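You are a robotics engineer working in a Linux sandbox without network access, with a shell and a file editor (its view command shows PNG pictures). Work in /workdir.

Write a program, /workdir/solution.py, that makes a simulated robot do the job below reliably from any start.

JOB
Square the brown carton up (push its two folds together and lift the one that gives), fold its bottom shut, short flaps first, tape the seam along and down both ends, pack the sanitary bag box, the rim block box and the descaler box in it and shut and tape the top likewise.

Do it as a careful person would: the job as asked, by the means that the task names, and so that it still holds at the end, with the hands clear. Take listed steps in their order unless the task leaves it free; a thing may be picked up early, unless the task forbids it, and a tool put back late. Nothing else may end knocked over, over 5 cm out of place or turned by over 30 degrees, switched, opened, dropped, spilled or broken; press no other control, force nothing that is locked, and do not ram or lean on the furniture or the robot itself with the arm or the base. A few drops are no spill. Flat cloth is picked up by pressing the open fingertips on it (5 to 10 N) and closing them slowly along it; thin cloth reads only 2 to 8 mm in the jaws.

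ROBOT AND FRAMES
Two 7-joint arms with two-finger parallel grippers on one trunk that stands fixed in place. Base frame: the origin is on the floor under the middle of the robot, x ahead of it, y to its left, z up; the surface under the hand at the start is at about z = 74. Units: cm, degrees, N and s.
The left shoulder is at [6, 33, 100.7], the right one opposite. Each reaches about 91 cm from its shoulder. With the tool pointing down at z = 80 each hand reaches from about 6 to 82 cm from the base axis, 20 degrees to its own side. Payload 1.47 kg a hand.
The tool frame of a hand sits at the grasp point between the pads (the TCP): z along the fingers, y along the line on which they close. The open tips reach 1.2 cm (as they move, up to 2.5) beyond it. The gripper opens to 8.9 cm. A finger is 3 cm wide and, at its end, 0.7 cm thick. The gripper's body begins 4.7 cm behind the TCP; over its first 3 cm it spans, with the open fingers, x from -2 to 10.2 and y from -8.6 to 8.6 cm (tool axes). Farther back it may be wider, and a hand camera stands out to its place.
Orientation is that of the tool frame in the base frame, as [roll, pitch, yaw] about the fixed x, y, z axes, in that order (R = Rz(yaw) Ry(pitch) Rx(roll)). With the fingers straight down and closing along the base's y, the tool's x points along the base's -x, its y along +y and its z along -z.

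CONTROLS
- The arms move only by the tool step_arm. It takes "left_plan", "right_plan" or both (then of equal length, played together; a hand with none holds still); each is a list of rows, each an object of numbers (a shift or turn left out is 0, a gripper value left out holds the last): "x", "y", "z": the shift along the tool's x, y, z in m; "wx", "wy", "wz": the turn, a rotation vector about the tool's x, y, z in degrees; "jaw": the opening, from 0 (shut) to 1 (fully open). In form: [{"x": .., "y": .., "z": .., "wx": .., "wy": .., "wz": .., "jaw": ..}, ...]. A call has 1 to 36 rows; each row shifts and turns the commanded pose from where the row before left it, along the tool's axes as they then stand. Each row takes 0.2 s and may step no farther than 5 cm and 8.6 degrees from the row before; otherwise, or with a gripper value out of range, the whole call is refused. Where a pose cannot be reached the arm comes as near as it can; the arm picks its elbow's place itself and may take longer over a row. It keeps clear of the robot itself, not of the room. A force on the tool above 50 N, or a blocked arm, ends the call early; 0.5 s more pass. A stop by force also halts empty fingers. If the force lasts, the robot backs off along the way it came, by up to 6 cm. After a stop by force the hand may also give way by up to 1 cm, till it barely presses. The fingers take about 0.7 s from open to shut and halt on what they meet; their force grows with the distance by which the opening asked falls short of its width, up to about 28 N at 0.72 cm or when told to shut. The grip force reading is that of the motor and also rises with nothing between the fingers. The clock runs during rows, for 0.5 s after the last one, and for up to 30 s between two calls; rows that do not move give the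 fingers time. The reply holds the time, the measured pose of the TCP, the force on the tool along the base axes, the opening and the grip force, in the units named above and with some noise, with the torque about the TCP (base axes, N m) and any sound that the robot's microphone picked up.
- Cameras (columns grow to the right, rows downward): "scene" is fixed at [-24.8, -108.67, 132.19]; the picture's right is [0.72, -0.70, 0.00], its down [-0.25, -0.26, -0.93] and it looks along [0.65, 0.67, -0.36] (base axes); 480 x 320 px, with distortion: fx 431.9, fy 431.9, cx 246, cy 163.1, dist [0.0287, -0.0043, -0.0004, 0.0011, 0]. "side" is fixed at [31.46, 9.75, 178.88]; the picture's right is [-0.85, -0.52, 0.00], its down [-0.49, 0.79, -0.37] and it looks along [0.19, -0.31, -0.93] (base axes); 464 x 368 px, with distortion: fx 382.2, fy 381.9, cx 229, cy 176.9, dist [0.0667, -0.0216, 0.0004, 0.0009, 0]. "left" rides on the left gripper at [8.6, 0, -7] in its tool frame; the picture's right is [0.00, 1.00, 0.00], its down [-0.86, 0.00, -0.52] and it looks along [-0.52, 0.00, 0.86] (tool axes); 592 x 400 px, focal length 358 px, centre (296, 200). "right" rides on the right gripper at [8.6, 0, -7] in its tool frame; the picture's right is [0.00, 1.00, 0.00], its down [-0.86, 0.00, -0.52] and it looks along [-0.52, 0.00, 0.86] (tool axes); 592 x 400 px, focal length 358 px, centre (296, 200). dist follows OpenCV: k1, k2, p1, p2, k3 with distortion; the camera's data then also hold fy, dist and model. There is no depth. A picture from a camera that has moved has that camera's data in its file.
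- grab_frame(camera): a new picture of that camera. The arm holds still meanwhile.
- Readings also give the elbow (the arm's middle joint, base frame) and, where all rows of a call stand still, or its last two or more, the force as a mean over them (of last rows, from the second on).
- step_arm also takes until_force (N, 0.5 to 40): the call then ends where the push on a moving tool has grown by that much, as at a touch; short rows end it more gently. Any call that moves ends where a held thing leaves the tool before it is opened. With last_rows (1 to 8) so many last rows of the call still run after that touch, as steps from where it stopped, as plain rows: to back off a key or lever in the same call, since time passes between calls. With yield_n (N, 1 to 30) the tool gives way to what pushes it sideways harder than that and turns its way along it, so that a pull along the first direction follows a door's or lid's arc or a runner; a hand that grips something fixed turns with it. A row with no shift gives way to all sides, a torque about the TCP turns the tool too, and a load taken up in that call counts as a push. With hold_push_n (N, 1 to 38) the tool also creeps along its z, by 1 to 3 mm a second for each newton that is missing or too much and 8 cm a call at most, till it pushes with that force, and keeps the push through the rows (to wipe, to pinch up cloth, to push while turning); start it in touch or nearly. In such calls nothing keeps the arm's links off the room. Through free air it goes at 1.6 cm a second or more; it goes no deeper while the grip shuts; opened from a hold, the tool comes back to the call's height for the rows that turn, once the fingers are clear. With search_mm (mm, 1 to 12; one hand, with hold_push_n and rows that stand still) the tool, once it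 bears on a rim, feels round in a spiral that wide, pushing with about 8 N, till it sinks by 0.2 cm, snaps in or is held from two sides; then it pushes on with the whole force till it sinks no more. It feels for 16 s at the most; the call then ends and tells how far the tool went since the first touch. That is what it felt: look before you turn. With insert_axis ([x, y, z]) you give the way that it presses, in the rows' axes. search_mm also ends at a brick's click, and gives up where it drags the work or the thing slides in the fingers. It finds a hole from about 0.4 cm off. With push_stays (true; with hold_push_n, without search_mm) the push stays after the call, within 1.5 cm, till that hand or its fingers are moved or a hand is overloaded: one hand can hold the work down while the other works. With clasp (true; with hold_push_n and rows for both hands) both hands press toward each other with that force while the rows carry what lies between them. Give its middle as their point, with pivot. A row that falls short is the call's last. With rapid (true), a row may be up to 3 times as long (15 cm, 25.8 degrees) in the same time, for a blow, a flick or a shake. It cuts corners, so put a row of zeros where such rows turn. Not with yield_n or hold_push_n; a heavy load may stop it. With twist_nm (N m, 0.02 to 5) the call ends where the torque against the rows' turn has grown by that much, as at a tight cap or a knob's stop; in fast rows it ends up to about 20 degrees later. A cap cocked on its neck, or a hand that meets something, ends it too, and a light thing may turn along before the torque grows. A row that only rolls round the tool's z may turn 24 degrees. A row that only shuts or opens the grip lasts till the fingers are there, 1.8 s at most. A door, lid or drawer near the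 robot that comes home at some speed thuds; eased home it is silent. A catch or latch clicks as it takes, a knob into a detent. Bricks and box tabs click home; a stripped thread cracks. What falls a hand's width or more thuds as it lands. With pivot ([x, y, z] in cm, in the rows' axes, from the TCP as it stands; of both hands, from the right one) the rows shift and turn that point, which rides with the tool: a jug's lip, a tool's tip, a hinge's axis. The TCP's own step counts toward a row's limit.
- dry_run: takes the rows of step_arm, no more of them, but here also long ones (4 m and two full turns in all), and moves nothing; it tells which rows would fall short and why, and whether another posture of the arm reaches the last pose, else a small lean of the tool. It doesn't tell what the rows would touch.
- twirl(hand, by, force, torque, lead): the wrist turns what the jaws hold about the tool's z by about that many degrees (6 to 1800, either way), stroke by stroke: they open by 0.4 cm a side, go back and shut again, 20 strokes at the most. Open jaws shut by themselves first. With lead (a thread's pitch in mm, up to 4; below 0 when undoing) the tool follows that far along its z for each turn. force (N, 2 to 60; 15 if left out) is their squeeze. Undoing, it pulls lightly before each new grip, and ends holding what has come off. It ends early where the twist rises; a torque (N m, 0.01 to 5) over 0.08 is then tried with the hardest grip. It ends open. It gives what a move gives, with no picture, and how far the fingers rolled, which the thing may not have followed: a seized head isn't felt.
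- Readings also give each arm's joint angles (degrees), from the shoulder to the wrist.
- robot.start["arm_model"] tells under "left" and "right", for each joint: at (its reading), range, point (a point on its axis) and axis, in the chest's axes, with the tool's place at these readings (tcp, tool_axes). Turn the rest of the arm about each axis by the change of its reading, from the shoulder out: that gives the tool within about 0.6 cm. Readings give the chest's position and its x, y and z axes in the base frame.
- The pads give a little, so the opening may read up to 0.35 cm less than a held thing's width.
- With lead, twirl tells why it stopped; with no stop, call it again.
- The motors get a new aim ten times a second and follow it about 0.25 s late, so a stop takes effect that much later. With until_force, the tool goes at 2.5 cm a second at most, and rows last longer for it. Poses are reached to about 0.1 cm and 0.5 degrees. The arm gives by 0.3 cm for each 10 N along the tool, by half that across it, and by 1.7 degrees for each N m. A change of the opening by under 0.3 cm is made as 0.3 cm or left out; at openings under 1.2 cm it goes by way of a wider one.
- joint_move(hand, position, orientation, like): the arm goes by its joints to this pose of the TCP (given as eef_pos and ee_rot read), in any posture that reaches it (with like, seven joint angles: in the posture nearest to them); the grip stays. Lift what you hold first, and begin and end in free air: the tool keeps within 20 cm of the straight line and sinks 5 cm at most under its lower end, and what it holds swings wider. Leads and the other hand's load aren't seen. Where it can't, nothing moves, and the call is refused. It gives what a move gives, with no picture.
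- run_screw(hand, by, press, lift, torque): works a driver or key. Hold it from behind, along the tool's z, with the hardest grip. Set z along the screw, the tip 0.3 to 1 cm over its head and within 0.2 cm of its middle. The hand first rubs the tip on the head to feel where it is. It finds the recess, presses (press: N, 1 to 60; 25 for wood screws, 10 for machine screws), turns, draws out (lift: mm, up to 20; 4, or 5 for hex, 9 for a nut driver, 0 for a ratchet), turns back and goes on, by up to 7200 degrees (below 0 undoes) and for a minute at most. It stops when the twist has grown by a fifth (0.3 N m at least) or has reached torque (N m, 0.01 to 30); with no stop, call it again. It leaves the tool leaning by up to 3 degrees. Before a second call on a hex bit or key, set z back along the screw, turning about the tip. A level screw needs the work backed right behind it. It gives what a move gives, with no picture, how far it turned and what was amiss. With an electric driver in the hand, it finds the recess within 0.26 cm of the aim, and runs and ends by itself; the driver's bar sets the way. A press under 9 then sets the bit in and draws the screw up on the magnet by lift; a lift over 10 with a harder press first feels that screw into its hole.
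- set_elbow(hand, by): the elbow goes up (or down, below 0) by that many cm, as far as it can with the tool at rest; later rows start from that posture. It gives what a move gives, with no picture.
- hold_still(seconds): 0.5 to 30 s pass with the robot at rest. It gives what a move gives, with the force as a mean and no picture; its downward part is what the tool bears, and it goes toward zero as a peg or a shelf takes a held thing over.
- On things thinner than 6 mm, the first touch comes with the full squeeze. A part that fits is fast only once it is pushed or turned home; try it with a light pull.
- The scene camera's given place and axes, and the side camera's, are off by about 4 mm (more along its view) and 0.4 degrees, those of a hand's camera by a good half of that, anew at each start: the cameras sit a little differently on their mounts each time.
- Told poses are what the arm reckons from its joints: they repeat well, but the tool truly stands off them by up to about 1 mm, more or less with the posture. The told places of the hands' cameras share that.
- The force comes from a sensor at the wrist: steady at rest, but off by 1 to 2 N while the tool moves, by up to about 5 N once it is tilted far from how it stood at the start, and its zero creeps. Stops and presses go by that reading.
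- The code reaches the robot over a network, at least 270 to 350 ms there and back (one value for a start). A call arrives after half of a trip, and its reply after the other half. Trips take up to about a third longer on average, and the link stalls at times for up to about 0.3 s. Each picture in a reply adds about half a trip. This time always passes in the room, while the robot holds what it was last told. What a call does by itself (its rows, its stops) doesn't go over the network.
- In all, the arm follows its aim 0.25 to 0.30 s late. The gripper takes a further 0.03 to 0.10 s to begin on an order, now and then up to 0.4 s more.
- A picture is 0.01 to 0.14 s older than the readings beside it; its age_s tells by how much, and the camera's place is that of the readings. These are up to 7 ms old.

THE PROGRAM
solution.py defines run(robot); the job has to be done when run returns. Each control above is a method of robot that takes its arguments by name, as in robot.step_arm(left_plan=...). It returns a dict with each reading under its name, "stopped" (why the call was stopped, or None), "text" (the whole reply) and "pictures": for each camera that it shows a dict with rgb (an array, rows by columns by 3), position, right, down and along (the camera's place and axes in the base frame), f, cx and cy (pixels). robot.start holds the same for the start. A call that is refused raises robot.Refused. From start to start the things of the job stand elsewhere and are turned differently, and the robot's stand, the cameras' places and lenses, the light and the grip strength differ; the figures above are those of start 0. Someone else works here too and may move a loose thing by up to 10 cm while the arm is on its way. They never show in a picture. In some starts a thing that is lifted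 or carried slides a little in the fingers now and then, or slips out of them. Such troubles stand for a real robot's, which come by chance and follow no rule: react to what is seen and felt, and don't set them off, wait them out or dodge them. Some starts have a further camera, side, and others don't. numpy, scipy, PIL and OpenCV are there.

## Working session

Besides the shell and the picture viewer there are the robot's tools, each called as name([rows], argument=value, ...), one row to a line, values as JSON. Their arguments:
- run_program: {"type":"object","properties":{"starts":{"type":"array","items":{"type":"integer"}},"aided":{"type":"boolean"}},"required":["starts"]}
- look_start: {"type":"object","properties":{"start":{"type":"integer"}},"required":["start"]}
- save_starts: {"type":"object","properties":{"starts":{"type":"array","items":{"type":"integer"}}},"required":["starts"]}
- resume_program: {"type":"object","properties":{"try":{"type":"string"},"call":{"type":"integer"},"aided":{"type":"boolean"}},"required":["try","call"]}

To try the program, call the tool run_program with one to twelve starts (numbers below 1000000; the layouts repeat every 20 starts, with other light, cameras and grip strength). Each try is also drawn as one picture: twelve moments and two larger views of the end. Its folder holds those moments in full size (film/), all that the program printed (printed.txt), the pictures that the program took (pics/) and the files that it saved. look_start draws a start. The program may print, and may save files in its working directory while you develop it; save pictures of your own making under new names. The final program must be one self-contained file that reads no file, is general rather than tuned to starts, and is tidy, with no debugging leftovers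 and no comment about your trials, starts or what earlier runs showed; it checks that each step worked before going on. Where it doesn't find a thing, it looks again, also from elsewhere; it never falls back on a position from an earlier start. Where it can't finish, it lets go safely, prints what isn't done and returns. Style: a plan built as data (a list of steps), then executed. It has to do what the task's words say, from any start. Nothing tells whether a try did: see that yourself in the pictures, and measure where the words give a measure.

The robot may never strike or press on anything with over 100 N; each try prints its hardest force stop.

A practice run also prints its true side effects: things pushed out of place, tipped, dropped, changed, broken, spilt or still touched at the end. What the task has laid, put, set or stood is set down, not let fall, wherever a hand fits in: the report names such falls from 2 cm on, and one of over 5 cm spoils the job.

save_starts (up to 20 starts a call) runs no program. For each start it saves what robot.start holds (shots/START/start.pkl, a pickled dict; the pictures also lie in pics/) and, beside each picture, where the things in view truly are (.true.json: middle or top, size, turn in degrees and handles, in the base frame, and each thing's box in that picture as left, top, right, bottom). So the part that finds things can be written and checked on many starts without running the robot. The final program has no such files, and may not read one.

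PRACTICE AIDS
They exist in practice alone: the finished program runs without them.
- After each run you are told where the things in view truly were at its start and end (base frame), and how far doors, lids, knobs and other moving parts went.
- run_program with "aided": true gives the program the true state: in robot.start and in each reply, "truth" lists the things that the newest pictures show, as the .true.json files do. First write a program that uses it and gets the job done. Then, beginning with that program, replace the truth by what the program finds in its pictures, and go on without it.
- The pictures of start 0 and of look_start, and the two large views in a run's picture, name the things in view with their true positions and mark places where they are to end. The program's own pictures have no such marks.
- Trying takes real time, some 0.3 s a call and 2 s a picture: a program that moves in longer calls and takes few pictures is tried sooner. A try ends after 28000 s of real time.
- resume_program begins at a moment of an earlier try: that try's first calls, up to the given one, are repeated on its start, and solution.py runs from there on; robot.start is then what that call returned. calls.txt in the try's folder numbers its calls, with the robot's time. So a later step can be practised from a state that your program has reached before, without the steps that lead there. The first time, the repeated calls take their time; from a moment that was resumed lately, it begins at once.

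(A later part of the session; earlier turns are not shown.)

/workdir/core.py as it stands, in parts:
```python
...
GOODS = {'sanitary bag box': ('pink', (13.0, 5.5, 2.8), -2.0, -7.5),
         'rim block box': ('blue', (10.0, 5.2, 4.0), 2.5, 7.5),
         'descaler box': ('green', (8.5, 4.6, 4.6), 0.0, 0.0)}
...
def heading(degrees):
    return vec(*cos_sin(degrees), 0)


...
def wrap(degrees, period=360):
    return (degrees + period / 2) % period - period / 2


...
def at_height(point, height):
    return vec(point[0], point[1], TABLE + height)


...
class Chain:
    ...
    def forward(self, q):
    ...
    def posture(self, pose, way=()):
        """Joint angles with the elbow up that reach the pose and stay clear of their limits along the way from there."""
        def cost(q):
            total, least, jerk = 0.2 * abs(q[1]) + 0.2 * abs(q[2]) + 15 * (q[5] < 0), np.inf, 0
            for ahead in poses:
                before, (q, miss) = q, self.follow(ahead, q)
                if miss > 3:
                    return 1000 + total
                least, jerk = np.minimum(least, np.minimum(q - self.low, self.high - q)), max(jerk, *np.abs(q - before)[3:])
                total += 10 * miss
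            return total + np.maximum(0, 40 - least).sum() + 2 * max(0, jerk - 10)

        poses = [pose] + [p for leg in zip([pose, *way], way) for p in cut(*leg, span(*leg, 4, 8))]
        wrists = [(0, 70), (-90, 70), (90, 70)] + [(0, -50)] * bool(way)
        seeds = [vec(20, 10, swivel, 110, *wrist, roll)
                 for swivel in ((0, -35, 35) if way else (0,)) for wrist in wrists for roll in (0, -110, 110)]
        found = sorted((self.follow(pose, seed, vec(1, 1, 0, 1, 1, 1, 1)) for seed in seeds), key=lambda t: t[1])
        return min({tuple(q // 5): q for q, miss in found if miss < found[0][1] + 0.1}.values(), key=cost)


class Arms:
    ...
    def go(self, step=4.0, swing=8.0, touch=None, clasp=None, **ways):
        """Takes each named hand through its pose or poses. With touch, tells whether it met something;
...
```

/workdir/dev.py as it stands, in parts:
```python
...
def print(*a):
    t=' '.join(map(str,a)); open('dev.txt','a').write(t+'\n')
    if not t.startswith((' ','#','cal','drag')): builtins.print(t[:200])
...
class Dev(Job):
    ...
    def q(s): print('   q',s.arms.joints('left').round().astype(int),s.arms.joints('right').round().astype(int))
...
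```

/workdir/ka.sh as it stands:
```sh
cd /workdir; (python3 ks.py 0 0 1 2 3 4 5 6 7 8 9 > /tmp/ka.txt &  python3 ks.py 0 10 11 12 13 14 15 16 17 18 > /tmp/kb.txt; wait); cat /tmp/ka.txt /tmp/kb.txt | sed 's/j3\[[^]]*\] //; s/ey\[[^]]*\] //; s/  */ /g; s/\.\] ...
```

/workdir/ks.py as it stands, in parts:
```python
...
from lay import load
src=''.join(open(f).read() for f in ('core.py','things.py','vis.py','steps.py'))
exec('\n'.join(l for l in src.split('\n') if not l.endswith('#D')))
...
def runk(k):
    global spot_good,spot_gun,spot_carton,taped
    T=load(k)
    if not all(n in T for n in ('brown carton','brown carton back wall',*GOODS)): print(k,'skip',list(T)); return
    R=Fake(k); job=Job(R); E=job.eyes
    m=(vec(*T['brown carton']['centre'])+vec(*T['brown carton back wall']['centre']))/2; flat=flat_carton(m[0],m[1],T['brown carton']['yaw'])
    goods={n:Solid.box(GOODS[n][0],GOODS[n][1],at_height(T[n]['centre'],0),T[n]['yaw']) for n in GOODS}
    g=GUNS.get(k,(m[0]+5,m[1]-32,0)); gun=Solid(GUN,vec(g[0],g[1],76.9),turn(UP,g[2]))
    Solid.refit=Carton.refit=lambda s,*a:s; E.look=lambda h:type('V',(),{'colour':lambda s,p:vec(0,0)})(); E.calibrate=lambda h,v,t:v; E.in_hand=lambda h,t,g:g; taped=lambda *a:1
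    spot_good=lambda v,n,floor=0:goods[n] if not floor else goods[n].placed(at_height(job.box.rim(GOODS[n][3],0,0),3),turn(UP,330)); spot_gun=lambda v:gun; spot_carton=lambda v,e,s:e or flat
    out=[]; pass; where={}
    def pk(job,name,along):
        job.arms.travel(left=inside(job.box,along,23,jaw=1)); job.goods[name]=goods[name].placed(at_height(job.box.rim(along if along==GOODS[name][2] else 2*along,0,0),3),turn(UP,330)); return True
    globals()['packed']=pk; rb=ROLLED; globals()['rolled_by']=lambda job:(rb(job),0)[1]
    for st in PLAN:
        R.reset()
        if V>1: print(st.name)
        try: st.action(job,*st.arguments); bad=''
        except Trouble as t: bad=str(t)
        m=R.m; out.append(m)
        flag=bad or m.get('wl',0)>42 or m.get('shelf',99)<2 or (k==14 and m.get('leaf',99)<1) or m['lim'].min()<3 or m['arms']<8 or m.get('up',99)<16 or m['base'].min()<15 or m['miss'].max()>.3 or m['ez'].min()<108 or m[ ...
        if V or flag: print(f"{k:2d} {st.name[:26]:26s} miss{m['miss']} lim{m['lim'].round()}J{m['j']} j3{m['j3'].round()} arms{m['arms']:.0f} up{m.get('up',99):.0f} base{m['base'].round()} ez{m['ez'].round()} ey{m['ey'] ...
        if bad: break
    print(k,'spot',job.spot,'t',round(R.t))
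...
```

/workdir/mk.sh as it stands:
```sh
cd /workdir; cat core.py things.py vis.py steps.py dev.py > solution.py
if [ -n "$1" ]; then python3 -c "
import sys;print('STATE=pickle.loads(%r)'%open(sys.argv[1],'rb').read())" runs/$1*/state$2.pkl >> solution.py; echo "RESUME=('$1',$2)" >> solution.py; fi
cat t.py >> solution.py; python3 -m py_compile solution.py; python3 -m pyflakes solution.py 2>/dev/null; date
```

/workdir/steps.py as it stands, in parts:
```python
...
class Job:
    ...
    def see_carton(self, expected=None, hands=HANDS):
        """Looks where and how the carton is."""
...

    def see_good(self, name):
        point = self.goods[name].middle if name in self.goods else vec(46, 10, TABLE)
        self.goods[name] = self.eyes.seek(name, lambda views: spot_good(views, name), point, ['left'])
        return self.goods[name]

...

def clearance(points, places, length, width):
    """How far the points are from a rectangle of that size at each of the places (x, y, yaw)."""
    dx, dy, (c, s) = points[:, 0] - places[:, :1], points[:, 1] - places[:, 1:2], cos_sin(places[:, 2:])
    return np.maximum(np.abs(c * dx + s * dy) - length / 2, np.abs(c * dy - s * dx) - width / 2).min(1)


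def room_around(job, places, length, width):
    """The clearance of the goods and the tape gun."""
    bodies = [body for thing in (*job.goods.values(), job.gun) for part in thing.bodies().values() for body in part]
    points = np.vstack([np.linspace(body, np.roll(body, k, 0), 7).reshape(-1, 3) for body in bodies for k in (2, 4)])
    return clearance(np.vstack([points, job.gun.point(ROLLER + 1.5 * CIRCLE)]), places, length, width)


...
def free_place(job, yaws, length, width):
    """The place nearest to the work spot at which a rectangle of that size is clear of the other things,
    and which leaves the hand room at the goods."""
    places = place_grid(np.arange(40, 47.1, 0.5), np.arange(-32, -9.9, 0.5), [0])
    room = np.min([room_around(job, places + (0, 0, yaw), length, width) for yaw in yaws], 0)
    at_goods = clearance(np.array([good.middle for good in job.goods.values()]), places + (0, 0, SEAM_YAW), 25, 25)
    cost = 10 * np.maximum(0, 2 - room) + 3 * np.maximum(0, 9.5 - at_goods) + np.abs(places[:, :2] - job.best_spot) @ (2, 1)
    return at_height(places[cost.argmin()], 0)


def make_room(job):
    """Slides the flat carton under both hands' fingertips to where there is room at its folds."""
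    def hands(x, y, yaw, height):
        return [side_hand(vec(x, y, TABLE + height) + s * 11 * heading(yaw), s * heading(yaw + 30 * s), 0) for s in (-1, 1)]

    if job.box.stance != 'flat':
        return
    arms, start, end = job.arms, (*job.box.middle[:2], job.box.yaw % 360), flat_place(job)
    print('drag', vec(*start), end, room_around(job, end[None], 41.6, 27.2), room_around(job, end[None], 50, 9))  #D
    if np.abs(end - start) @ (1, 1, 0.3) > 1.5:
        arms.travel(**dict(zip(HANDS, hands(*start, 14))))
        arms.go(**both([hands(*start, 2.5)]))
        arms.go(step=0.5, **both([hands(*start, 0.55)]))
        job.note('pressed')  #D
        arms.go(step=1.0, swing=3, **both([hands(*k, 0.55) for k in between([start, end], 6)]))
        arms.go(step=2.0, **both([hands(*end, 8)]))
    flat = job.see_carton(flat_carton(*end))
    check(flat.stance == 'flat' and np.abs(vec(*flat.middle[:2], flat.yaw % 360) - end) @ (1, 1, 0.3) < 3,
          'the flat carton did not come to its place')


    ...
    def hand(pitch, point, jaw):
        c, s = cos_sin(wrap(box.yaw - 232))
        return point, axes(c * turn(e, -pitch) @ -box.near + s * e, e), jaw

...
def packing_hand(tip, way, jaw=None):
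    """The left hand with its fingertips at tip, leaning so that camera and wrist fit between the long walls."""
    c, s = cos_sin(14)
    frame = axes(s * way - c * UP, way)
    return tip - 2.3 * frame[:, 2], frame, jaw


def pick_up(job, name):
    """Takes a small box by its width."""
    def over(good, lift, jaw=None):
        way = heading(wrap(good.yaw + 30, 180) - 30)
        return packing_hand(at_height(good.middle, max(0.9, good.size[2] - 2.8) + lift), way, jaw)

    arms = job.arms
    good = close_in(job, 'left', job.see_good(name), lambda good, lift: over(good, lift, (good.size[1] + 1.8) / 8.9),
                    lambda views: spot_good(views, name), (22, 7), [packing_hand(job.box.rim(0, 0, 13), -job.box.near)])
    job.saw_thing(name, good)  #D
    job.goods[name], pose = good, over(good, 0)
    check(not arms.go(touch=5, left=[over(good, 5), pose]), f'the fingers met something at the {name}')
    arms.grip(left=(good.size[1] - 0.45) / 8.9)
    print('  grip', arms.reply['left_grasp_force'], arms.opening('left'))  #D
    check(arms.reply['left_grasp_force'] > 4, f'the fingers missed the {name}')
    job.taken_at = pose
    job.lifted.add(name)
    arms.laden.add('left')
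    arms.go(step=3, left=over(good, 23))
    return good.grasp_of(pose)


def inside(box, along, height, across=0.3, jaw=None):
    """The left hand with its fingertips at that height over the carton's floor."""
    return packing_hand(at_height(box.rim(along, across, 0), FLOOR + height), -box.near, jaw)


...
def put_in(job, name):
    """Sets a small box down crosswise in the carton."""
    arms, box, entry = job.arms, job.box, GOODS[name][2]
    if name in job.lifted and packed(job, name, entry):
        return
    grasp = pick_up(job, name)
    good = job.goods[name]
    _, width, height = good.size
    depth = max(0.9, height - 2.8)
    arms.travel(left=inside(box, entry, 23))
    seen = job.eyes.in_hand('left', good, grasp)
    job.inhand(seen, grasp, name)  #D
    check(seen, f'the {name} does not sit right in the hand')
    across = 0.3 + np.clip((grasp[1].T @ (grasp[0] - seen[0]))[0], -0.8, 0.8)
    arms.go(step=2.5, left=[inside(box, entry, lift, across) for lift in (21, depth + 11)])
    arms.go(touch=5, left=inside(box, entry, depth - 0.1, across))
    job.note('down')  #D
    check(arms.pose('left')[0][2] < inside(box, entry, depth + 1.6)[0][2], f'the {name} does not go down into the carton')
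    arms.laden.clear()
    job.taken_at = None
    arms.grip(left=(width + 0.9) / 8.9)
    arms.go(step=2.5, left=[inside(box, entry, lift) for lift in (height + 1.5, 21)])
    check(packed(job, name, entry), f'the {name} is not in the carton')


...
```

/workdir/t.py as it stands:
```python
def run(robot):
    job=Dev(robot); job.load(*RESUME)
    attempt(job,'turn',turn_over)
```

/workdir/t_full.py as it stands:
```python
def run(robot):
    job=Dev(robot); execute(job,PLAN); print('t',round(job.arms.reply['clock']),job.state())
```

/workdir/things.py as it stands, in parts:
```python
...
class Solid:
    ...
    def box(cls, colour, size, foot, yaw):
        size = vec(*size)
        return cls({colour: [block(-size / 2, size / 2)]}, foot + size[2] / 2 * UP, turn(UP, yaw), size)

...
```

```bash
cd /workdir && python3 - <<'E'
def sub(f,a,b):
    s=open(f).read(); assert s.count(a)==1,(f,a,s.count(a)); open(f,'w').write(s.replace(a,b))
sub('steps.py',"cost = 10 * np.maximum(0, 2 - room) + 3 * np.maximum(0, 9.5 - at_goods) +","cost = 10 * np.maximum(0, 2 - room) + 3 * np.maximum(0, 8 - at_goods) +")
sub('steps.py','''    def see_good(self, name):''','''    def watch_carton(self):
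        """Looks with the right hand alone whether the carton has been moved."""
        before = self.box
        now = self.see_carton(hands=['right'])
        if np.linalg.norm(now.middle - before.middle) < 0.7 and abs(wrap(now.yaw - before.yaw)) < 3:
            self.box = before
        return self.box

    def see_good(self, name):''')
sub('steps.py','''    """Takes a small box by its width."""
    def over(good, lift, jaw=None):
        way = heading(wrap(good.yaw + 30, 180) - 30)
        return packing_hand(at_height(good.middle, max(0.9, good.size[2] - 2.8) + lift), way, jaw)
''','''    """Takes a small box by its width. Where it lies close to the carton, the hand comes and goes from the side."""
    def over(good, lift, jaw=None):
        way, local = heading(wrap(good.yaw + 30, 180) - 30), job.box.local(good.middle)
        gap = (local - np.clip(local, -12.5, 12.5)) @ np.array([job.box.e, job.box.near])
        away = gap * max(0, 10 / (np.linalg.norm(gap) + 0.01) - 1)
        spot = good.middle + np.clip(away @ way, -1, 1) * way + (lift > 6) * away
        return packing_hand(at_height(spot, max(0.9, good.size[2] - 2.8) + lift), way, jaw)
''')
sub('steps.py',"    arms.go(step=3, left=over(good, 23))\n","    arms.go(step=3, left=[over(good, lift) for lift in (5, 7, 23)])\n")
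sub('steps.py','''    arms, box, entry = job.arms, job.box, GOODS[name][2]
    if name in job.lifted''','''    arms, entry = job.arms, GOODS[name][2]
    if name in job.lifted''')
sub('steps.py','''    good = job.goods[name]
    _, width, height = good.size
''','''    box, good = job.watch_carton(), job.goods[name]
    _, width, height = good.size
''')
sub('steps.py','''    across = 0.3 + np.clip((grasp[1].T @ (grasp[0] - seen[0]))[0], -0.8, 0.8)
''','''    hand = inside(box, 0, 0)
    across = 0.3 + np.clip((hand[1] @ seen[1].T @ seen[0] + 2.3 * hand[1][:, 2]) @ box.near, -0.8, 0.8)
    print('  across', across)  #D
''')
sub('core.py','''            total, least, jerk = 0.2 * abs(q[1]) + 0.2 * abs(q[2]) + 15 * (q[5] < 0), np.inf, 0
''','''            _, _, points, directions = self.forward(q)
            outward = points[3, 1] + 10 * directions[3, 1] - 42
            total, least, jerk = 0.2 * abs(q[1]) + 0.2 * abs(q[2]) + 15 * (q[5] < 0) + 4 * max(0, outward), np.inf, 0
''')
sub('core.py','''"""Joint angles with the elbow up that reach the pose and stay clear of their limits along the way from there."""''','''"""Joint angles with the elbow up, and not out to the left, that reach the pose and stay clear of their
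        limits along the way from there."""''')
sub('ks.py',"m.get('wl',0)>42 or","m.get('wl',0)>44 or")
sub('ks.py',"m['base'].min()<15","m['base'].min()<13")
E
sh ka.sh | sed 's/ez\[[^]]*\] //; s/reach\[[^]]*\] //; s/close\[[^]]*\] //; s/miss\[0 0\] //' | grep -v -E "^ ?[0-9]* spot \[ 44 -20.5|find the" | cut -c1-140
```

```text
 0 pack the rim block box lim[30 60]J[4, 4] arms27 up35 base[29 41] dev2,0 sh10.8 lf12.4 wl44.9 
 1 pack the descaler box lim[45 60]J[4, 4] arms22 up27 base[35 41] dev25,0 sh9.8 lf8.2 wl41.7 
 2 pack the descaler box lim[21 60]J[4, 4] arms27 up37 base[24 41] dev4,0 sh10.9 lf12.3 wl45.8 
 3 pack the descaler box lim[41 60]J[4, 4] arms22 up29 base[34 41] dev21,0 sh9.8 lf12.6 wl41.2 
 4 pack the descaler box lim[25 61]J[4, 4] arms22 up27 base[26 41] dev25,0 sh9.8 lf14.7 wl40.7 
4 spot [ 43 -20.5 74 ] t 698
 7 pack the rim block box lim[19 60]J[4, 4] arms27 up35 base[23 41] dev3,0 sh10.9 lf14.9 wl48.3 
 9 pack the rim block box lim[22 60]J[4, 4] arms27 up35 base[25 41] dev3,0 sh10.9 lf14.9 wl47.6 
10 pack the rim block box lim[28 60]J[4, 4] arms27 up35 base[28 41] dev2,0 sh10.8 lf13.1 wl45.7 
11 pack the descaler box lim[29 60]J[4, 4] arms27 up37 base[28 41] dev3,0 sh10.9 lf10.3 wl44.9 
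12 push the folds together an lim[45 31]J[4, 4] arms32 up50 base[36 29] dev14,13 sh10.9 lf7.9 wl40.7 
12 pack the descaler box lim[36 59]J[4, 4] arms22 up27 base[32 40] dev25,0 sh10.1 lf8.2 wl43.7 
12 spot [ 44 -19.5 74 ] t 699
13 stand the carton up lim[35 73]J[4, 4] arms15 up15 base[11 43] dev7,3 sh10.9 lf16.5 wl41.2 
13 fold the long bottom flaps lim[38 29]J[7, 4] arms7 up19 base[24 28] dev8,4 sh2.5 lf1.3 wl40.7 
13 fold the long top flaps sh lim[13 21]J[7, 7] arms8 up19 base[23 27] dev8,3 sh12.3 lf-2.2 wl40.6 
13 spot [ 44 -22.5 74 ] t 696
14 stand the carton up lim[35 60]J[4, 4] arms16 up16 base[15 40] dev7,0 sh10.9 lf18.5 wl40.7 
14 pack the rim block box lim[18 63]J[4, 4] arms26 up27 base[23 41] dev7,0 sh10.9 lf17.1 wl41.0 
14 push the rim block box asi lim[43 63]J[2, 4] arms25 up26 base[26 41] dev0,0 sh21.0 lf14.5 wl16.5 
14 pack the descaler box lim[20 63]J[4, 4] arms21 up24 base[24 41] dev27,0 sh10.0 lf12.8 wl40.9 
14 fold the long top flaps sh lim[11 19]J[7, 7] arms9 up20 base[23 24] dev8,3 sh12.5 lf0.5 wl41.0 
14 spot [ 41.5 -20.5 74 ] t 700
15 fold the long bottom flaps lim[39 30]J[7, 4] arms6 up18 base[23 29] dev8,4 sh2.5 lf0.8 wl40.7 
15 fold the long top flaps sh lim[14 21]J[7, 7] arms7 up18 base[22 28] dev8,3 sh12.3 lf-2.4 wl40.6 
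15 spot [ 44 -24 74] t 695
16 pack the rim block box lim[29 60]J[4, 4] arms27 up35 base[28 41] dev2,0 sh10.9 lf14.6 wl45.5 
18 pack the descaler box lim[45 60]J[4, 4] arms23 up28 base[36 41] dev21,0 sh10.0 lf6.9 wl41.4 
```

```bash
cd /workdir && python3 - <<'E'
def sub(f,a,b):
    s=open(f).read(); assert s.count(a)==1,(f,a,s.count(a)); open(f,'w').write(s.replace(a,b))
old=open('old/steps_ctx8.py').read(); s=open('steps.py').read()
a,b='def room_around(','def make_room('
s=s[:s.index('def clearance(')]+old[old.index(a):old.index(b)]+s[s.index(b):]
open('steps.py','w').write(s)
sub('core.py','''            _, _, points, directions = self.forward(q)
            outward = points[3, 1] + 10 * directions[3, 1] - 42
            total, least, jerk = 0.2 * abs(q[1]) + 0.2 * abs(q[2]) + 15 * (q[5] < 0) + 4 * max(0, outward), np.inf, 0
''','''            total, least, jerk = 0.2 * abs(q[1]) + 0.2 * abs(q[2]) + 15 * (q[5] < 0), np.inf, 0
''')
sub('core.py','''"""Joint angles with the elbow up, and not out to the left, that reach the pose and stay clear of their
        limits along the way from there."""''','''"""Joint angles with the elbow up that reach the pose and stay clear of their limits along the way from there."""''')
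E
python3 ks.py 1 13 15 | sed 's/j3\[[^]]*\] //; s/ez\[[^]]*\] //; s/reach\[[^]]*\] //;s/miss\[0. 0.\] //; s/close\[[^]]*\] //; s/ey\[[^]]*\] //; s/  */ /g; s/\.\]/]/g; s/\. / /g' | grep -E "wl4[1-9]|spot|arms[0-7] " | cut -c1-130; cp t_full.py t.py; sh mk.sh
```

```text
13 find the things lim[36 36]J[7, 7] arms28 up49 base[43 28] dev5,0 sh10.3 lf14.4 wl42.0 
13 make room at the folds lim[53 36]J[7, 4] arms24 up39 base[40 32] dev4,0 sh11.0 lf9.0 wl41.5 
13 push the folds together an lim[35 41]J[7, 4] arms32 up42 base[42 34] dev1,0 sh11.0 lf10.4 wl41.4 
13 stand the carton up lim[35 73]J[4, 4] arms15 up15 base[11 43] dev7,3 sh10.9 lf16.5 wl41.2 
13 square the carton lim[57 41]J[4, 4] arms19 up37 base[39 32] dev2,0 sh10.9 lf12.0 wl41.0 
13 fold the short bottom flap lim[61 33]J[4, 4] arms17 up45 base[46 27] dev3,0 sh6.6 lf9.7 wl41.0 
13 check the bottom seam lim[56 43]J[4, 4] arms28 up28 base[29 35] dev6,2 sh10.9 lf14.7 wl41.0 
13 turn the carton over lim[34 19]J[7, 4] arms29 up45 base[39 23] dev1,0 sh9.6 lf0.0 wl41.0 
13 spread the long flaps lim[31 61]J[7, 4] arms14 up27 base[30 40] dev3,0 sh8.8 lf5.7 wl41.0 
13 fold the short top flaps i lim[75 27]J[7, 4] arms17 up39 base[40 27] dev4,0 sh10.9 lf7.1 wl41.0 
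13 check the top seam lim[51 35]J[7, 4] arms28 up28 base[28 31] dev7,3 sh10.9 lf9.1 wl41.0 
13 spot [ 44 -21 74] t 696
15 find the things lim[41 16]J[7, 7] arms36 up46 base[41 34] dev4,0 sh10.3 lf13.7 wl42.0 
15 make room at the folds lim[53 36]J[7, 4] arms24 up40 base[42 32] dev4,0 sh10.9 lf9.0 wl41.4 
15 push the folds together an lim[38 40]J[7, 4] arms32 up44 base[44 34] dev1,0 sh10.9 lf9.0 wl41.3 
15 stand the carton up lim[31 68]J[6, 4] arms17 up17 base[14 42] dev11,2 sh10.2 lf16.2 wl41.0 
15 pack the rim block box lim[40 60]J[4, 4] arms27 up35 base[34 41] dev2,0 sh10.9 lf13.3 wl42.8 
15 spot [ 44 -20.5 74 ] t 695
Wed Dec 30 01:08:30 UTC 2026
```

run_program(starts=[13,15,6,4,7,8], aided=true)

```text
start 13: the program ran to its end; ended at 776 s after 354 calls; force stops 0; side effects: none; picture: runs/063_start13/film.png
truly, at the start (base frame, cm): brown carton middle [45.5, -21.5, 74.2], turned -90.0 degrees; sanitary bag box middle [60.5, 6.5, 75.4], turned -143.0 degrees; brown carton inside top [41.0, -21.5, 82.8], turned -90.0 degrees; rim block box middle [32.8, 2.8, 76.0], turned 46.0 degrees; descaler box middle [46.7, -0.1, 76.3], turned -132.0 degrees; brown carton left bottom flap middle [36.5, -18.0, 74.9], turned to 0.0 degrees (shut 90.0, open 0.0); brown carton front bottom flap middle [36.1, -21.5, 74.2], turned to 0.0 degrees (shut 90.0, open 0.0); brown carton left wall middle [45.5, -18.0, 74.9], turned to 2.0 degrees (shut 90.0, open 0.0); brown carton back bottom flap middle [36.1, -38.5, 75.2], turned to 0.0 degrees (shut 90.0, open 0.0); brown carton back wall middle [45.5, -38.5, 75.2], turned to 178.0 degrees (shut 90.0, open 0.0); brown carton left top flap middle [54.5, -18.0, 74.9], turned to 0.0 degrees (shut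 90.0, open 0.0); brown carton front top flap middle [54.9, -21.5, 74.2], turned to 0.0 degrees (shut 90.0, open 0.0); brown carton right bottom flap middle [36.5, -42.0, 74.5], turned to -0.0 degrees (shut 90.0, open 0.0); brown carton right wall middle [45.5, -42.0, 74.5], turned to 2.0 degrees (shut 90.0, open 0.0); brown carton back top flap middle [54.9, -38.5, 75.2], turned to 0.0 degrees (shut 90.0, open 0.0); brown carton right top flap middle [54.5, -42.0, 74.5], turned to -0.0 degrees (shut 90.0, open 0.0)
truly, at the end (base frame, cm): brown carton middle [51.4, -25.5, 79.2], turned -121.0 degrees; sanitary bag box middle [47.9, -14.2, 76.1], turned 147.0 degrees; brown carton inside top [44.0, -21.0, 74.8], turned -121.0 degrees; rim block box middle [39.6, -27.9, 76.7], turned -30.0 degrees; descaler box middle [43.4, -20.8, 76.6], turned 149.0 degrees; brown carton left top flap middle [48.1, -14.5, 83.9], turned to 90.0 degrees (shut 90.0, open 0.0); brown carton right top flap middle [39.7, -27.8, 83.9], turned to 90.0 degrees (shut 90.0, open 0.0); brown carton back top flap middle [40.0, -19.1, 84.3], turned to 90.3 degrees (shut 90.0, open 0.0); brown carton left wall middle [50.2, -10.8, 79.2], turned to 88.3 degrees (shut 90.0, open 0.0); brown carton front top flap middle [47.7, -23.3, 84.3], turned to 90.2 degrees (shut 90.0, open 0.0); brown carton right wall middle [37.5, -31.6, 79.2], turned to 88.3 degrees (shut 90.0, open 0.0)
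truly, parts that move: brown carton left bottom flap turns from 90 (shut) to 0 (open) degrees: 0 at the start, -0.4 to 117.3 on the way, 89.7 at the end; brown carton front bottom flap turns from 90 (shut) to 0 (open) degrees: 0 at the start, 0 to 90.3 on the way, 90 at the end; brown carton left wall turns from 90 (shut) to 0 (open) degrees: 2 at the start, 2 to 135 on the way, 88.3 at the end; brown carton back bottom flap turns from 90 (shut) to 0 (open) degrees: 0 at the start, -7.8 to 90.3 on the way, 90 at the end; brown carton back wall turns from 90 (shut) to 0 (open) degrees: 178 at the start, 45 to 178 on the way, 91.7 at the end; brown carton left top flap turns from 90 (shut) to 0 (open) degrees: 0 at the start, -0.3 to 115.9 on the way, 90 at the end; brown carton front top flap turns from 90 (shut) to 0 (open) degrees: 0 at the start, -49.3 to 90.3 on the way, 90.2 at the end; brown carton right bottom flap turns from 90 (shut) to 0 (open) degrees: -0 at the start, -0 to 119.9 on the way, 89.7 at the end
The carton is packed, shut and taped.
t 775 C[ 43.8 -21.2  79.2] e240 az1.0 th88 b:90,89,90,89 t:90,90,90,90

start 15: the program ran to its end; ended at 796 s after 352 calls; force stops 0; side effects: none; picture: runs/063_start15/film.png
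truly, at the start (base frame, cm): brown carton middle [45.5, -21.5, 74.2], turned -90.0 degrees; sanitary bag box middle [58.2, -0.6, 75.4], turned -40.0 degrees; brown carton inside top [41.0, -21.5, 82.8], turned -90.0 degrees; rim block box middle [38.3, 3.2, 76.0], turned -113.0 degrees; descaler box middle [46.5, 3.0, 76.3], turned -90.0 degrees; brown carton back wall middle [45.5, -38.5, 75.2], turned to 178.0 degrees (shut 90.0, open 0.0); brown carton back top flap middle [54.9, -38.5, 75.2], turned to 0.0 degrees (shut 90.0, open 0.0); brown carton right wall middle [45.5, -42.0, 74.5], turned to 2.0 degrees (shut 90.0, open 0.0); brown carton right top flap middle [54.5, -42.0, 74.5], turned to -0.0 degrees (shut 90.0, open 0.0); brown carton back bottom flap middle [36.1, -38.5, 75.2], turned to 0.0 degrees (shut 90.0, open 0.0); brown carton front top flap middle [54.9, -21.5, 74.2], turned to 0.0 degrees (shut 90.0, open 0.0); brown carton left wall middle [45.5, -18.0, 74.9], turned to 2.0 degrees (shut 90.0, open 0.0); brown carton right bottom flap middle [36.5, -42.0, 74.5], turned to -0.0 degrees (shut 90.0, open 0.0); brown carton left top flap middle [54.5, -18.0, 74.9], turned to 0.0 degrees (shut 90.0, open 0.0); brown carton front bottom flap middle [36.1, -21.5, 74.2], turned to 0.0 degrees (shut 90.0, open 0.0); carton leaflet middle [75.5, -30.0, 87.3], turned -90.0 degrees
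truly, at the end (base frame, cm): brown carton middle [50.4, -24.8, 79.2], turned -123.0 degrees; sanitary bag box middle [47.1, -13.5, 76.1], turned -34.0 degrees; brown carton inside top [43.1, -20.1, 74.8], turned -123.0 degrees; rim block box middle [39.0, -27.2, 76.7], turned -30.0 degrees; descaler box middle [42.9, -20.1, 76.6], turned -32.0 degrees; brown carton left top flap middle [47.3, -13.7, 83.9], turned to 90.0 degrees (shut 90.0, open 0.0); brown carton right top flap middle [38.6, -26.9, 83.9], turned to 90.0 degrees (shut 90.0, open 0.0); brown carton back top flap middle [39.2, -18.1, 84.3], turned to 90.3 degrees (shut 90.0, open 0.0); brown carton left wall middle [49.5, -10.0, 79.2], turned to 88.4 degrees (shut 90.0, open 0.0); brown carton front top flap middle [46.8, -22.4, 84.3], turned to 90.2 degrees (shut 90.0, open 0.0); brown carton right wall middle [36.4, -30.5, 79.2], turned to 88.4 degrees (shut 90.0, open 0.0)
truly, parts that move: brown carton back wall turns from 90 (shut) to 0 (open) degrees: 178 at the start, 45 to 178 on the way, 91.6 at the end; brown carton back top flap turns from 90 (shut) to 0 (open) degrees: 0 at the start, -47.1 to 90.3 on the way, 90.3 at the end; brown carton right wall turns from 90 (shut) to 0 (open) degrees: 2 at the start, 2 to 135 on the way, 88.4 at the end; brown carton right top flap turns from 90 (shut) to 0 (open) degrees: -0 at the start, -0 to 117.6 on the way, 90 at the end; brown carton back bottom flap turns from 90 (shut) to 0 (open) degrees: 0 at the start, -8 to 90.3 on the way, 90 at the end; brown carton front top flap turns from 90 (shut) to 0 (open) degrees: 0 at the start, -49.4 to 90.3 on the way, 90.2 at the end; brown carton left wall turns from 90 (shut) to 0 (open) degrees: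 2 at the start, 2 to 135 on the way, 88.4 at the end; brown carton right bottom flap turns from 90 (shut) to 0 (open) degrees: -0 at the start, -0 to 118.8 on the way, 89.7 at the end
The carton is packed, shut and taped.
t 795 C[ 43.  -20.3  79.2] e238 az1.0 th88 b:90,89,90,89 t:90,90,90,90

start 6: the program ran to its end; ended at 590 s after 280 calls; force stops 0; side effects: none; picture: runs/063_start6/film.png
truly, at the start (base frame, cm): brown carton middle [45.5, -16.5, 74.2], turned -90.0 degrees; sanitary bag box middle [58.9, 6.5, 75.4], turned 23.0 degrees; brown carton inside top [41.0, -16.5, 82.8], turned -90.0 degrees; rim block box middle [32.6, 11.9, 76.0], turned -24.0 degrees; descaler box middle [45.1, 6.4, 76.3], turned -51.0 degrees; brown carton back wall middle [45.5, -33.5, 75.2], turned to 178.0 degrees (shut 90.0, open 0.0); brown carton back top flap middle [54.9, -33.5, 75.2], turned to 0.0 degrees (shut 90.0, open 0.0); brown carton right wall middle [45.5, -37.0, 74.5], turned to 2.0 degrees (shut 90.0, open 0.0); brown carton right top flap middle [54.5, -37.0, 74.5], turned to -0.0 degrees (shut 90.0, open 0.0); brown carton back bottom flap middle [36.1, -33.5, 75.2], turned to 0.0 degrees (shut 90.0, open 0.0); brown carton right bottom flap middle [36.5, -37.0, 74.5], turned to -0.0 degrees (shut 90.0, open 0.0); brown carton front top flap middle [54.9, -16.5, 74.2], turned to 0.0 degrees (shut 90.0, open 0.0); brown carton left wall middle [45.5, -13.0, 74.9], turned to 2.0 degrees (shut 90.0, open 0.0); brown carton left top flap middle [54.5, -13.0, 74.9], turned to 0.0 degrees (shut 90.0, open 0.0); carton leaflet middle [75.5, -25.0, 87.3], turned -90.0 degrees; brown carton front bottom flap middle [36.1,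 -16.5, 74.2], turned to 0.0 degrees (shut 90.0, open 0.0)
truly, at the end (base frame, cm): brown carton middle [51.2, -24.6, 79.2], turned -122.0 degrees; sanitary bag box middle [47.5, -13.2, 76.1], turned -32.0 degrees; brown carton inside top [43.8, -20.0, 74.8], turned -122.0 degrees; rim block box middle [32.6, 11.9, 76.0], turned -24.0 degrees; descaler box middle [45.1, 6.4, 76.3], turned -51.0 degrees; brown carton right top flap middle [37.2, -30.6, 88.2], turned to 0.3 degrees (shut 90.0, open 0.0); brown carton back top flap middle [34.6, -15.0, 88.2], turned to -24.3 degrees (shut 90.0, open 0.0); brown carton left top flap middle [50.1, -10.0, 88.2], turned to -0.2 degrees (shut 90.0, open 0.0); brown carton front top flap middle [52.8, -25.7, 88.2], turned to -26.0 degrees (shut 90.0, open 0.0); brown carton right wall middle [37.2, -30.6, 79.2], turned to 87.8 degrees (shut 90.0, open 0.0); brown carton back wall middle [36.1, -16.0, 79.2], turned to 92.2 degrees (shut 90.0, open 0.0); brown carton left wall middle [50.1, -10.0, 79.2], turned to 87.8 degrees (shut 90.0, open 0.0)
truly, parts that move: brown carton back wall turns from 90 (shut) to 0 (open) degrees: 178 at the start, 45 to 178 on the way, 92.2 at the end; brown carton back top flap turns from 90 (shut) to 0 (open) degrees: 0 at the start, -47.8 to 3.8 on the way, -24.3 at the end; brown carton right wall turns from 90 (shut) to 0 (open) degrees: 2 at the start, 2 to 135 on the way, 87.8 at the end; brown carton right top flap turns from 90 (shut) to 0 (open) degrees: -0 at the start, -0 to 0.3 on the way, 0.3 at the end; brown carton back bottom flap turns from 90 (shut) to 0 (open) degrees: 0 at the start, -8.1 to 90.3 on the way, 90.2 at the end; brown carton right bottom flap turns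 from 90 (shut) to 0 (open) degrees: -0 at the start, -0.6 to 120 on the way, 89.9 at the end; brown carton front top flap turns from 90 (shut) to 0 (open) degrees: 0 at the start, -50.6 to 2 on the way, -26 at the end; brown carton left wall turns from 90 (shut) to 0 (open) degrees: 2 at the start, 2 to 135 on the way, 87.8 at the end
Could not pack the rim block box: a move was stopped: stopped (left hand): the arm was blocked (forearm on something outside); the commanded pose is now the measured one.
Could not pack the rim block box: a move was stopped: stopped (left hand): the arm was blocked (forearm on something outside); the commanded pose is now the measured one.
Could not pack the rim block box: a move was stopped: stopped (left hand): the arm was blocked (forearm on something outside); the commanded pose is now the measured one.
Could not pack the rim block box: a move was stopped: stopped (left hand): the arm was blocked (forearm on something outside); the commanded pose is now the measured one.
Could not pack the rim block box: a move was stopped: stopped (left hand): the arm was blocked (forearm on something outside); the commanded pose is now the measured one.
Could not let go: a move was stopped: stopped in row 4 (left hand): the arm was blocked (forearm on something outside); the commanded pose is now the measured one.
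Not done: pack the rim block box; push the rim block box aside; pack the descaler box; fold the short top flaps in; fold the long top flaps shut; take the tape gun for the top; tape the top seam; put 
t 590 C[ 43.7 -20.3  79.2] e239 az1.0 th88 b:90,89,90,89 t:-26,0,-24,0

start 4: the program ran to its end; ended at 484 s after 243 calls; force stops 0; side effects: none; picture: runs/063_start4/film.png
truly, at the start (base frame, cm): brown carton middle [38.8, -15.3, 74.2], turned -84.0 degrees; sanitary bag box middle [52.4, 10.3, 75.4], turned -178.0 degrees; brown carton inside top [34.4, -15.7, 82.8], turned -84.0 degrees; rim block box middle [28.5, 11.9, 76.0], turned 111.0 degrees; descaler box middle [39.0, 17.3, 76.3], turned -73.0 degrees; brown carton back wall middle [40.6, -32.1, 75.2], turned to 178.0 degrees (shut 90.0, open 0.0); brown carton left wall middle [38.5, -11.8, 74.9], turned to 2.0 degrees (shut 90.0, open 0.0); brown carton back top flap middle [49.9, -31.2, 75.2], turned to 0.0 degrees (shut 90.0, open 0.0); brown carton front top flap middle [48.2, -14.3, 74.2], turned to 0.0 degrees (shut 90.0, open 0.0); brown carton left top flap middle [47.4, -10.8, 74.9], turned to 0.0 degrees (shut 90.0, open 0.0); brown carton back bottom flap middle [31.3, -33.1, 75.2], turned to 0.0 degrees (shut 90.0, open 0.0); brown carton front bottom flap middle [29.5, -16.2, 74.2], turned to 0.0 degrees (shut 90.0, open 0.0); brown carton right wall middle [41.0, -35.7, 74.5], turned to 2.0 degrees (shut 90.0, open 0.0); brown carton left bottom flap middle [29.5, -12.7, 74.9], turned to 0.0 degrees (shut 90.0, open 0.0); brown carton right top flap middle [49.9, -34.7, 74.5], turned to -0.0 degrees (shut 90.0, open 0.0); brown carton right bottom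 flap middle [32.0, -36.6, 74.5], turned to -0.0 degrees (shut 90.0, open 0.0)
truly, at the end (base frame, cm): brown carton middle [41.0, -19.4, 74.2], turned -120.0 degrees; sanitary bag box middle [52.4, 10.3, 75.4], turned -178.0 degrees; rim block box middle [28.5, 11.9, 76.0], turned 111.0 degrees; descaler box middle [39.0, 17.3, 76.3], turned -73.0 degrees; brown carton left wall middle [47.2, -8.9, 82.9], turned to 89.6 degrees (shut 90.0, open 0.0); brown carton back wall middle [41.0, -19.4, 91.5], turned to 90.4 degrees (shut 90.0, open 0.0); brown carton left bottom flap middle [40.9, -10.3, 82.8], turned to 89.9 degrees (shut 90.0, open 0.0); brown carton left top flap middle [54.9, -13.5, 82.9], turned to 1.4 degrees (shut 90.0, open 0.0); brown carton back top flap middle [49.1, -24.2, 91.5], turned to 0.9 degrees (shut 90.0, open 0.0); brown carton back bottom flap middle [36.6, -16.9, 87.2], turned to 90.2 degrees (shut 90.0, open 0.0); brown carton right top flap middle [42.7, -34.4, 82.8], turned to 1.4 degrees (shut 90.0, open 0.0); brown carton front bottom flap middle [36.7, -16.8, 78.5], turned to 90.2 degrees (shut 90.0, open 0.0); brown carton right wall middle [34.9, -29.9, 82.9], turned to 89.6 degrees (shut 90.0, open 0.0); red tape gun middle [45.6, -52.4, 76.9], turned 9.0 degrees; brown carton front top flap middle [49.1, -24.1, 74.2], turned to 0.9 degrees (shut 90.0, open 0.0)
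truly, parts that move: brown carton back wall turns from 90 (shut) to 0 (open) degrees: 178 at the start, 45 to 178 on the way, 90.4 at the end; brown carton left wall turns from 90 (shut) to 0 (open) degrees: 2 at the start, 2 to 135 on the way, 89.6 at the end; brown carton back top flap turns from 90 (shut) to 0 (open) degrees: 0 at the start, 0 to 4.9 on the way, 0.9 at the end; brown carton front top flap turns from 90 (shut) to 0 (open) degrees: 0 at the start, -1.7 to 2.1 on the way, 0.9 at the end; brown carton left top flap turns from 90 (shut) to 0 (open) degrees: 0 at the start, -0.1 to 6.1 on the way, 1.4 at the end; brown carton back bottom flap turns from 90 (shut) to 0 (open) degrees: 0 at the start, -7.9 to 90.3 on the way, 90.2 at the end; brown carton front bottom flap turns from 90 (shut) to 0 (open) degrees: 0 at the start, 0 to 90.3 on the way, 90.2 at the end; brown carton right wall turns from 90 (shut) to 0 (open) degrees: 2 at the start, 2 to 135 on the way, 89.6 at the end
Could not turn the carton over: the carton is not turned over.
Could not turn the carton over: the carton is not turned over.
Could not turn the carton over: the carton is not turned over.
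Could not turn the carton over: the carton is not turned over.
Could not turn the carton over: the carton is not turned over.
Not done: turn the carton over; spread the long flaps; pack the sanitary bag box; push the sanitary bag box aside; pack the rim block box; push the rim block box aside; pack the descaler box; fold the
t 484 C[ 41.  -19.4  82.8] e239 az-0.0 th90 b:90,89,90,89 t:0,1,0,1

start 7: the program ran to its end; ended at 804 s after 353 calls; force stops 0; side effects: none; picture: runs/063_start7/film.png
truly, at the start (base frame, cm): brown carton middle [48.2, -11.6, 74.2], turned -92.0 degrees; sanitary bag box middle [60.2, 11.7, 75.4], turned -22.0 degrees; brown carton inside top [43.7, -11.4, 82.8], turned -92.0 degrees; rim block box middle [35.1, 10.3, 76.0], turned 139.0 degrees; descaler box middle [47.0, 8.4, 76.3], turned -169.0 degrees; brown carton back bottom flap middle [38.1, -28.2, 75.2], turned to 0.0 degrees (shut 90.0, open 0.0); brown carton back wall middle [47.5, -28.6, 75.2], turned to 178.0 degrees (shut 90.0, open 0.0); brown carton right bottom flap middle [38.3, -31.7, 74.5], turned to -0.0 degrees (shut 90.0, open 0.0); brown carton right wall middle [47.3, -32.1, 74.5], turned to 2.0 degrees (shut 90.0, open 0.0); brown carton front bottom flap middle [38.8, -11.2, 74.2], turned to 0.0 degrees (shut 90.0, open 0.0); brown carton left bottom flap middle [39.4, -7.7, 74.9], turned to 0.0 degrees (shut 90.0, open 0.0); brown carton back top flap middle [56.9, -29.0, 75.2], turned to 0.0 degrees (shut 90.0, open 0.0); brown carton left wall middle [48.3, -8.1, 74.9], turned to 2.0 degrees (shut 90.0, open 0.0); brown carton right top flap middle [56.3, -32.5, 74.5], turned to -0.0 degrees (shut 90.0, open 0.0); brown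 carton front top flap middle [57.6, -12.0, 74.2], turned to 0.0 degrees (shut 90.0, open 0.0); brown carton left top flap middle [57.3, -8.5, 74.9], turned to 0.0 degrees (shut 90.0, open 0.0)
truly, at the end (base frame, cm): brown carton middle [51.1, -24.6, 79.2], turned -121.0 degrees; sanitary bag box middle [47.1, -13.4, 76.1], turned -32.0 degrees; brown carton inside top [43.7, -20.2, 74.8], turned -121.0 degrees; rim block box middle [39.0, -27.2, 76.7], turned 149.0 degrees; descaler box middle [43.0, -20.2, 76.6], turned 149.0 degrees; brown carton left top flap middle [47.7, -13.7, 83.9], turned to 90.0 degrees (shut 90.0, open 0.0); brown carton right top flap middle [39.4, -27.1, 83.9], turned to 90.0 degrees (shut 90.0, open 0.0); brown carton back top flap middle [39.7, -18.3, 84.3], turned to 90.3 degrees (shut 90.0, open 0.0); brown carton left wall middle [49.8, -9.9, 79.2], turned to 88.2 degrees (shut 90.0, open 0.0); brown carton front top flap middle [47.4, -22.4, 84.3], turned to 90.2 degrees (shut 90.0, open 0.0); brown carton right wall middle [37.3, -30.8, 79.2], turned to 88.2 degrees (shut 90.0, open 0.0); red tape gun middle [50.1, -52.4, 76.9], turned -9.0 degrees
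truly, parts that move: brown carton back bottom flap turns from 90 (shut) to 0 (open) degrees: 0 at the start, -8 to 90.3 on the way, 90 at the end; brown carton back wall turns from 90 (shut) to 0 (open) degrees: 178 at the start, 45 to 178 on the way, 91.8 at the end; brown carton right bottom flap turns from 90 (shut) to 0 (open) degrees: -0 at the start, -0.4 to 119.4 on the way, 89.7 at the end; brown carton right wall turns from 90 (shut) to 0 (open) degrees: 2 at the start, 2 to 135 on the way, 88.2 at the end; brown carton front bottom flap turns from 90 (shut) to 0 (open) degrees: 0 at the start, 0 to 90.3 on the way, 90 at the end; brown carton left bottom flap turns from 90 (shut) to 0 (open) degrees: 0 at the start, -0.2 to 116.8 on the way, 89.7 at the end; brown carton back top flap turns from 90 (shut) to 0 (open) degrees: 0 at the start, -47 to 90.3 on the way, 90.3 at the end; brown carton left wall turns from 90 (shut) to 0 (open) degrees: 2 at the start, 2 to 135 on the way, 88.2 at the end
The carton is packed, shut and taped.
t 803 C[ 43.5 -20.4  79.2] e240 az1.0 th88 b:90,89,90,89 t:90,90,90,90

start 8: the program ran to its end; ended at 784 s after 353 calls; force stops 0; side effects: none; picture: runs/063_start8/film.png
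truly, at the start (base frame, cm): brown carton middle [50.5, -6.5, 74.2], turned -90.0 degrees; sanitary bag box middle [62.8, 22.9, 75.4], turned -14.0 degrees; brown carton inside top [46.0, -6.5, 82.8], turned -90.0 degrees; rim block box middle [43.0, 16.7, 76.0], turned -95.0 degrees; descaler box middle [51.5, 18.0, 76.3], turned -90.0 degrees; brown carton back bottom flap middle [41.1, -23.5, 75.2], turned to 0.0 degrees (shut 90.0, open 0.0); brown carton back wall middle [50.5, -23.5, 75.2], turned to 178.0 degrees (shut 90.0, open 0.0); brown carton front bottom flap middle [41.1, -6.5, 74.2], turned to 0.0 degrees (shut 90.0, open 0.0); brown carton right bottom flap middle [41.5, -27.0, 74.5], turned to -0.0 degrees (shut 90.0, open 0.0); brown carton left bottom flap middle [41.5, -3.0, 74.9], turned to 0.0 degrees (shut 90.0, open 0.0); brown carton right wall middle [50.5, -27.0, 74.5], turned to 2.0 degrees (shut 90.0, open 0.0); brown carton left wall middle [50.5, -3.0, 74.9], turned to 2.0 degrees (shut 90.0, open 0.0); brown carton back top flap middle [59.9, -23.5, 75.2], turned to 0.0 degrees (shut 90.0, open 0.0); brown carton right top flap middle [59.5, -27.0, 74.5], turned to -0.0 degrees (shut 90.0, open 0.0); brown carton front top flap middle [59.9, -6.5, 74.2], turned to 0.0 degrees (shut 90.0, open 0.0); brown carton left top flap middle [59.5, -3.0, 74.9], turned to 0.0 degrees (shut 90.0, open 0.0)
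truly, at the end (base frame, cm): brown carton middle [51.5, -24.8, 79.2], turned -121.0 degrees; sanitary bag box middle [47.6, -13.4, 76.1], turned -30.0 degrees; brown carton inside top [44.1, -20.3, 74.8], turned -121.0 degrees; rim block box middle [39.5, -27.3, 76.7], turned -28.0 degrees; descaler box middle [43.5, -20.4, 76.6], turned -32.0 degrees; brown carton left top flap middle [48.0, -13.8, 83.9], turned to 90.0 degrees (shut 90.0, open 0.0); brown carton right top flap middle [39.8, -27.2, 83.9], turned to 90.0 degrees (shut 90.0, open 0.0); brown carton back top flap middle [40.1, -18.5, 84.3], turned to 90.1 degrees (shut 90.0, open 0.0); brown carton left wall middle [50.1, -10.1, 79.2], turned to 88.3 degrees (shut 90.0, open 0.0); brown carton front top flap middle [47.8, -22.6, 84.3], turned to 90.2 degrees (shut 90.0, open 0.0); brown carton right wall middle [37.7, -31.0, 79.2], turned to 88.3 degrees (shut 90.0, open 0.0)
truly, parts that move: brown carton back bottom flap turns from 90 (shut) to 0 (open) degrees: 0 at the start, -8 to 90.3 on the way, 90 at the end; brown carton back wall turns from 90 (shut) to 0 (open) degrees: 178 at the start, 45 to 178 on the way, 91.7 at the end; brown carton front bottom flap turns from 90 (shut) to 0 (open) degrees: 0 at the start, 0 to 90.2 on the way, 90 at the end; brown carton right bottom flap turns from 90 (shut) to 0 (open) degrees: -0 at the start, -0.1 to 119.9 on the way, 89.7 at the end; brown carton left bottom flap turns from 90 (shut) to 0 (open) degrees: 0 at the start, -0.3 to 117.1 on the way, 89.7 at the end; brown carton right wall turns from 90 (shut) to 0 (open) degrees: 2 at the start, 2 to 135 on the way, 88.3 at the end; brown carton left wall turns from 90 (shut) to 0 (open) degrees: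 2 at the start, 2 to 135 on the way, 88.3 at the end; brown carton back top flap turns from 90 (shut) to 0 (open) degrees: 0 at the start, -47.2 to 90.1 on the way, 90.1 at the end
The carton is packed, shut and taped.
t 783 C[ 43.9 -20.6  79.2] e240 az1.0 th88 b:90,89,90,89 t:90,90,90,90
```

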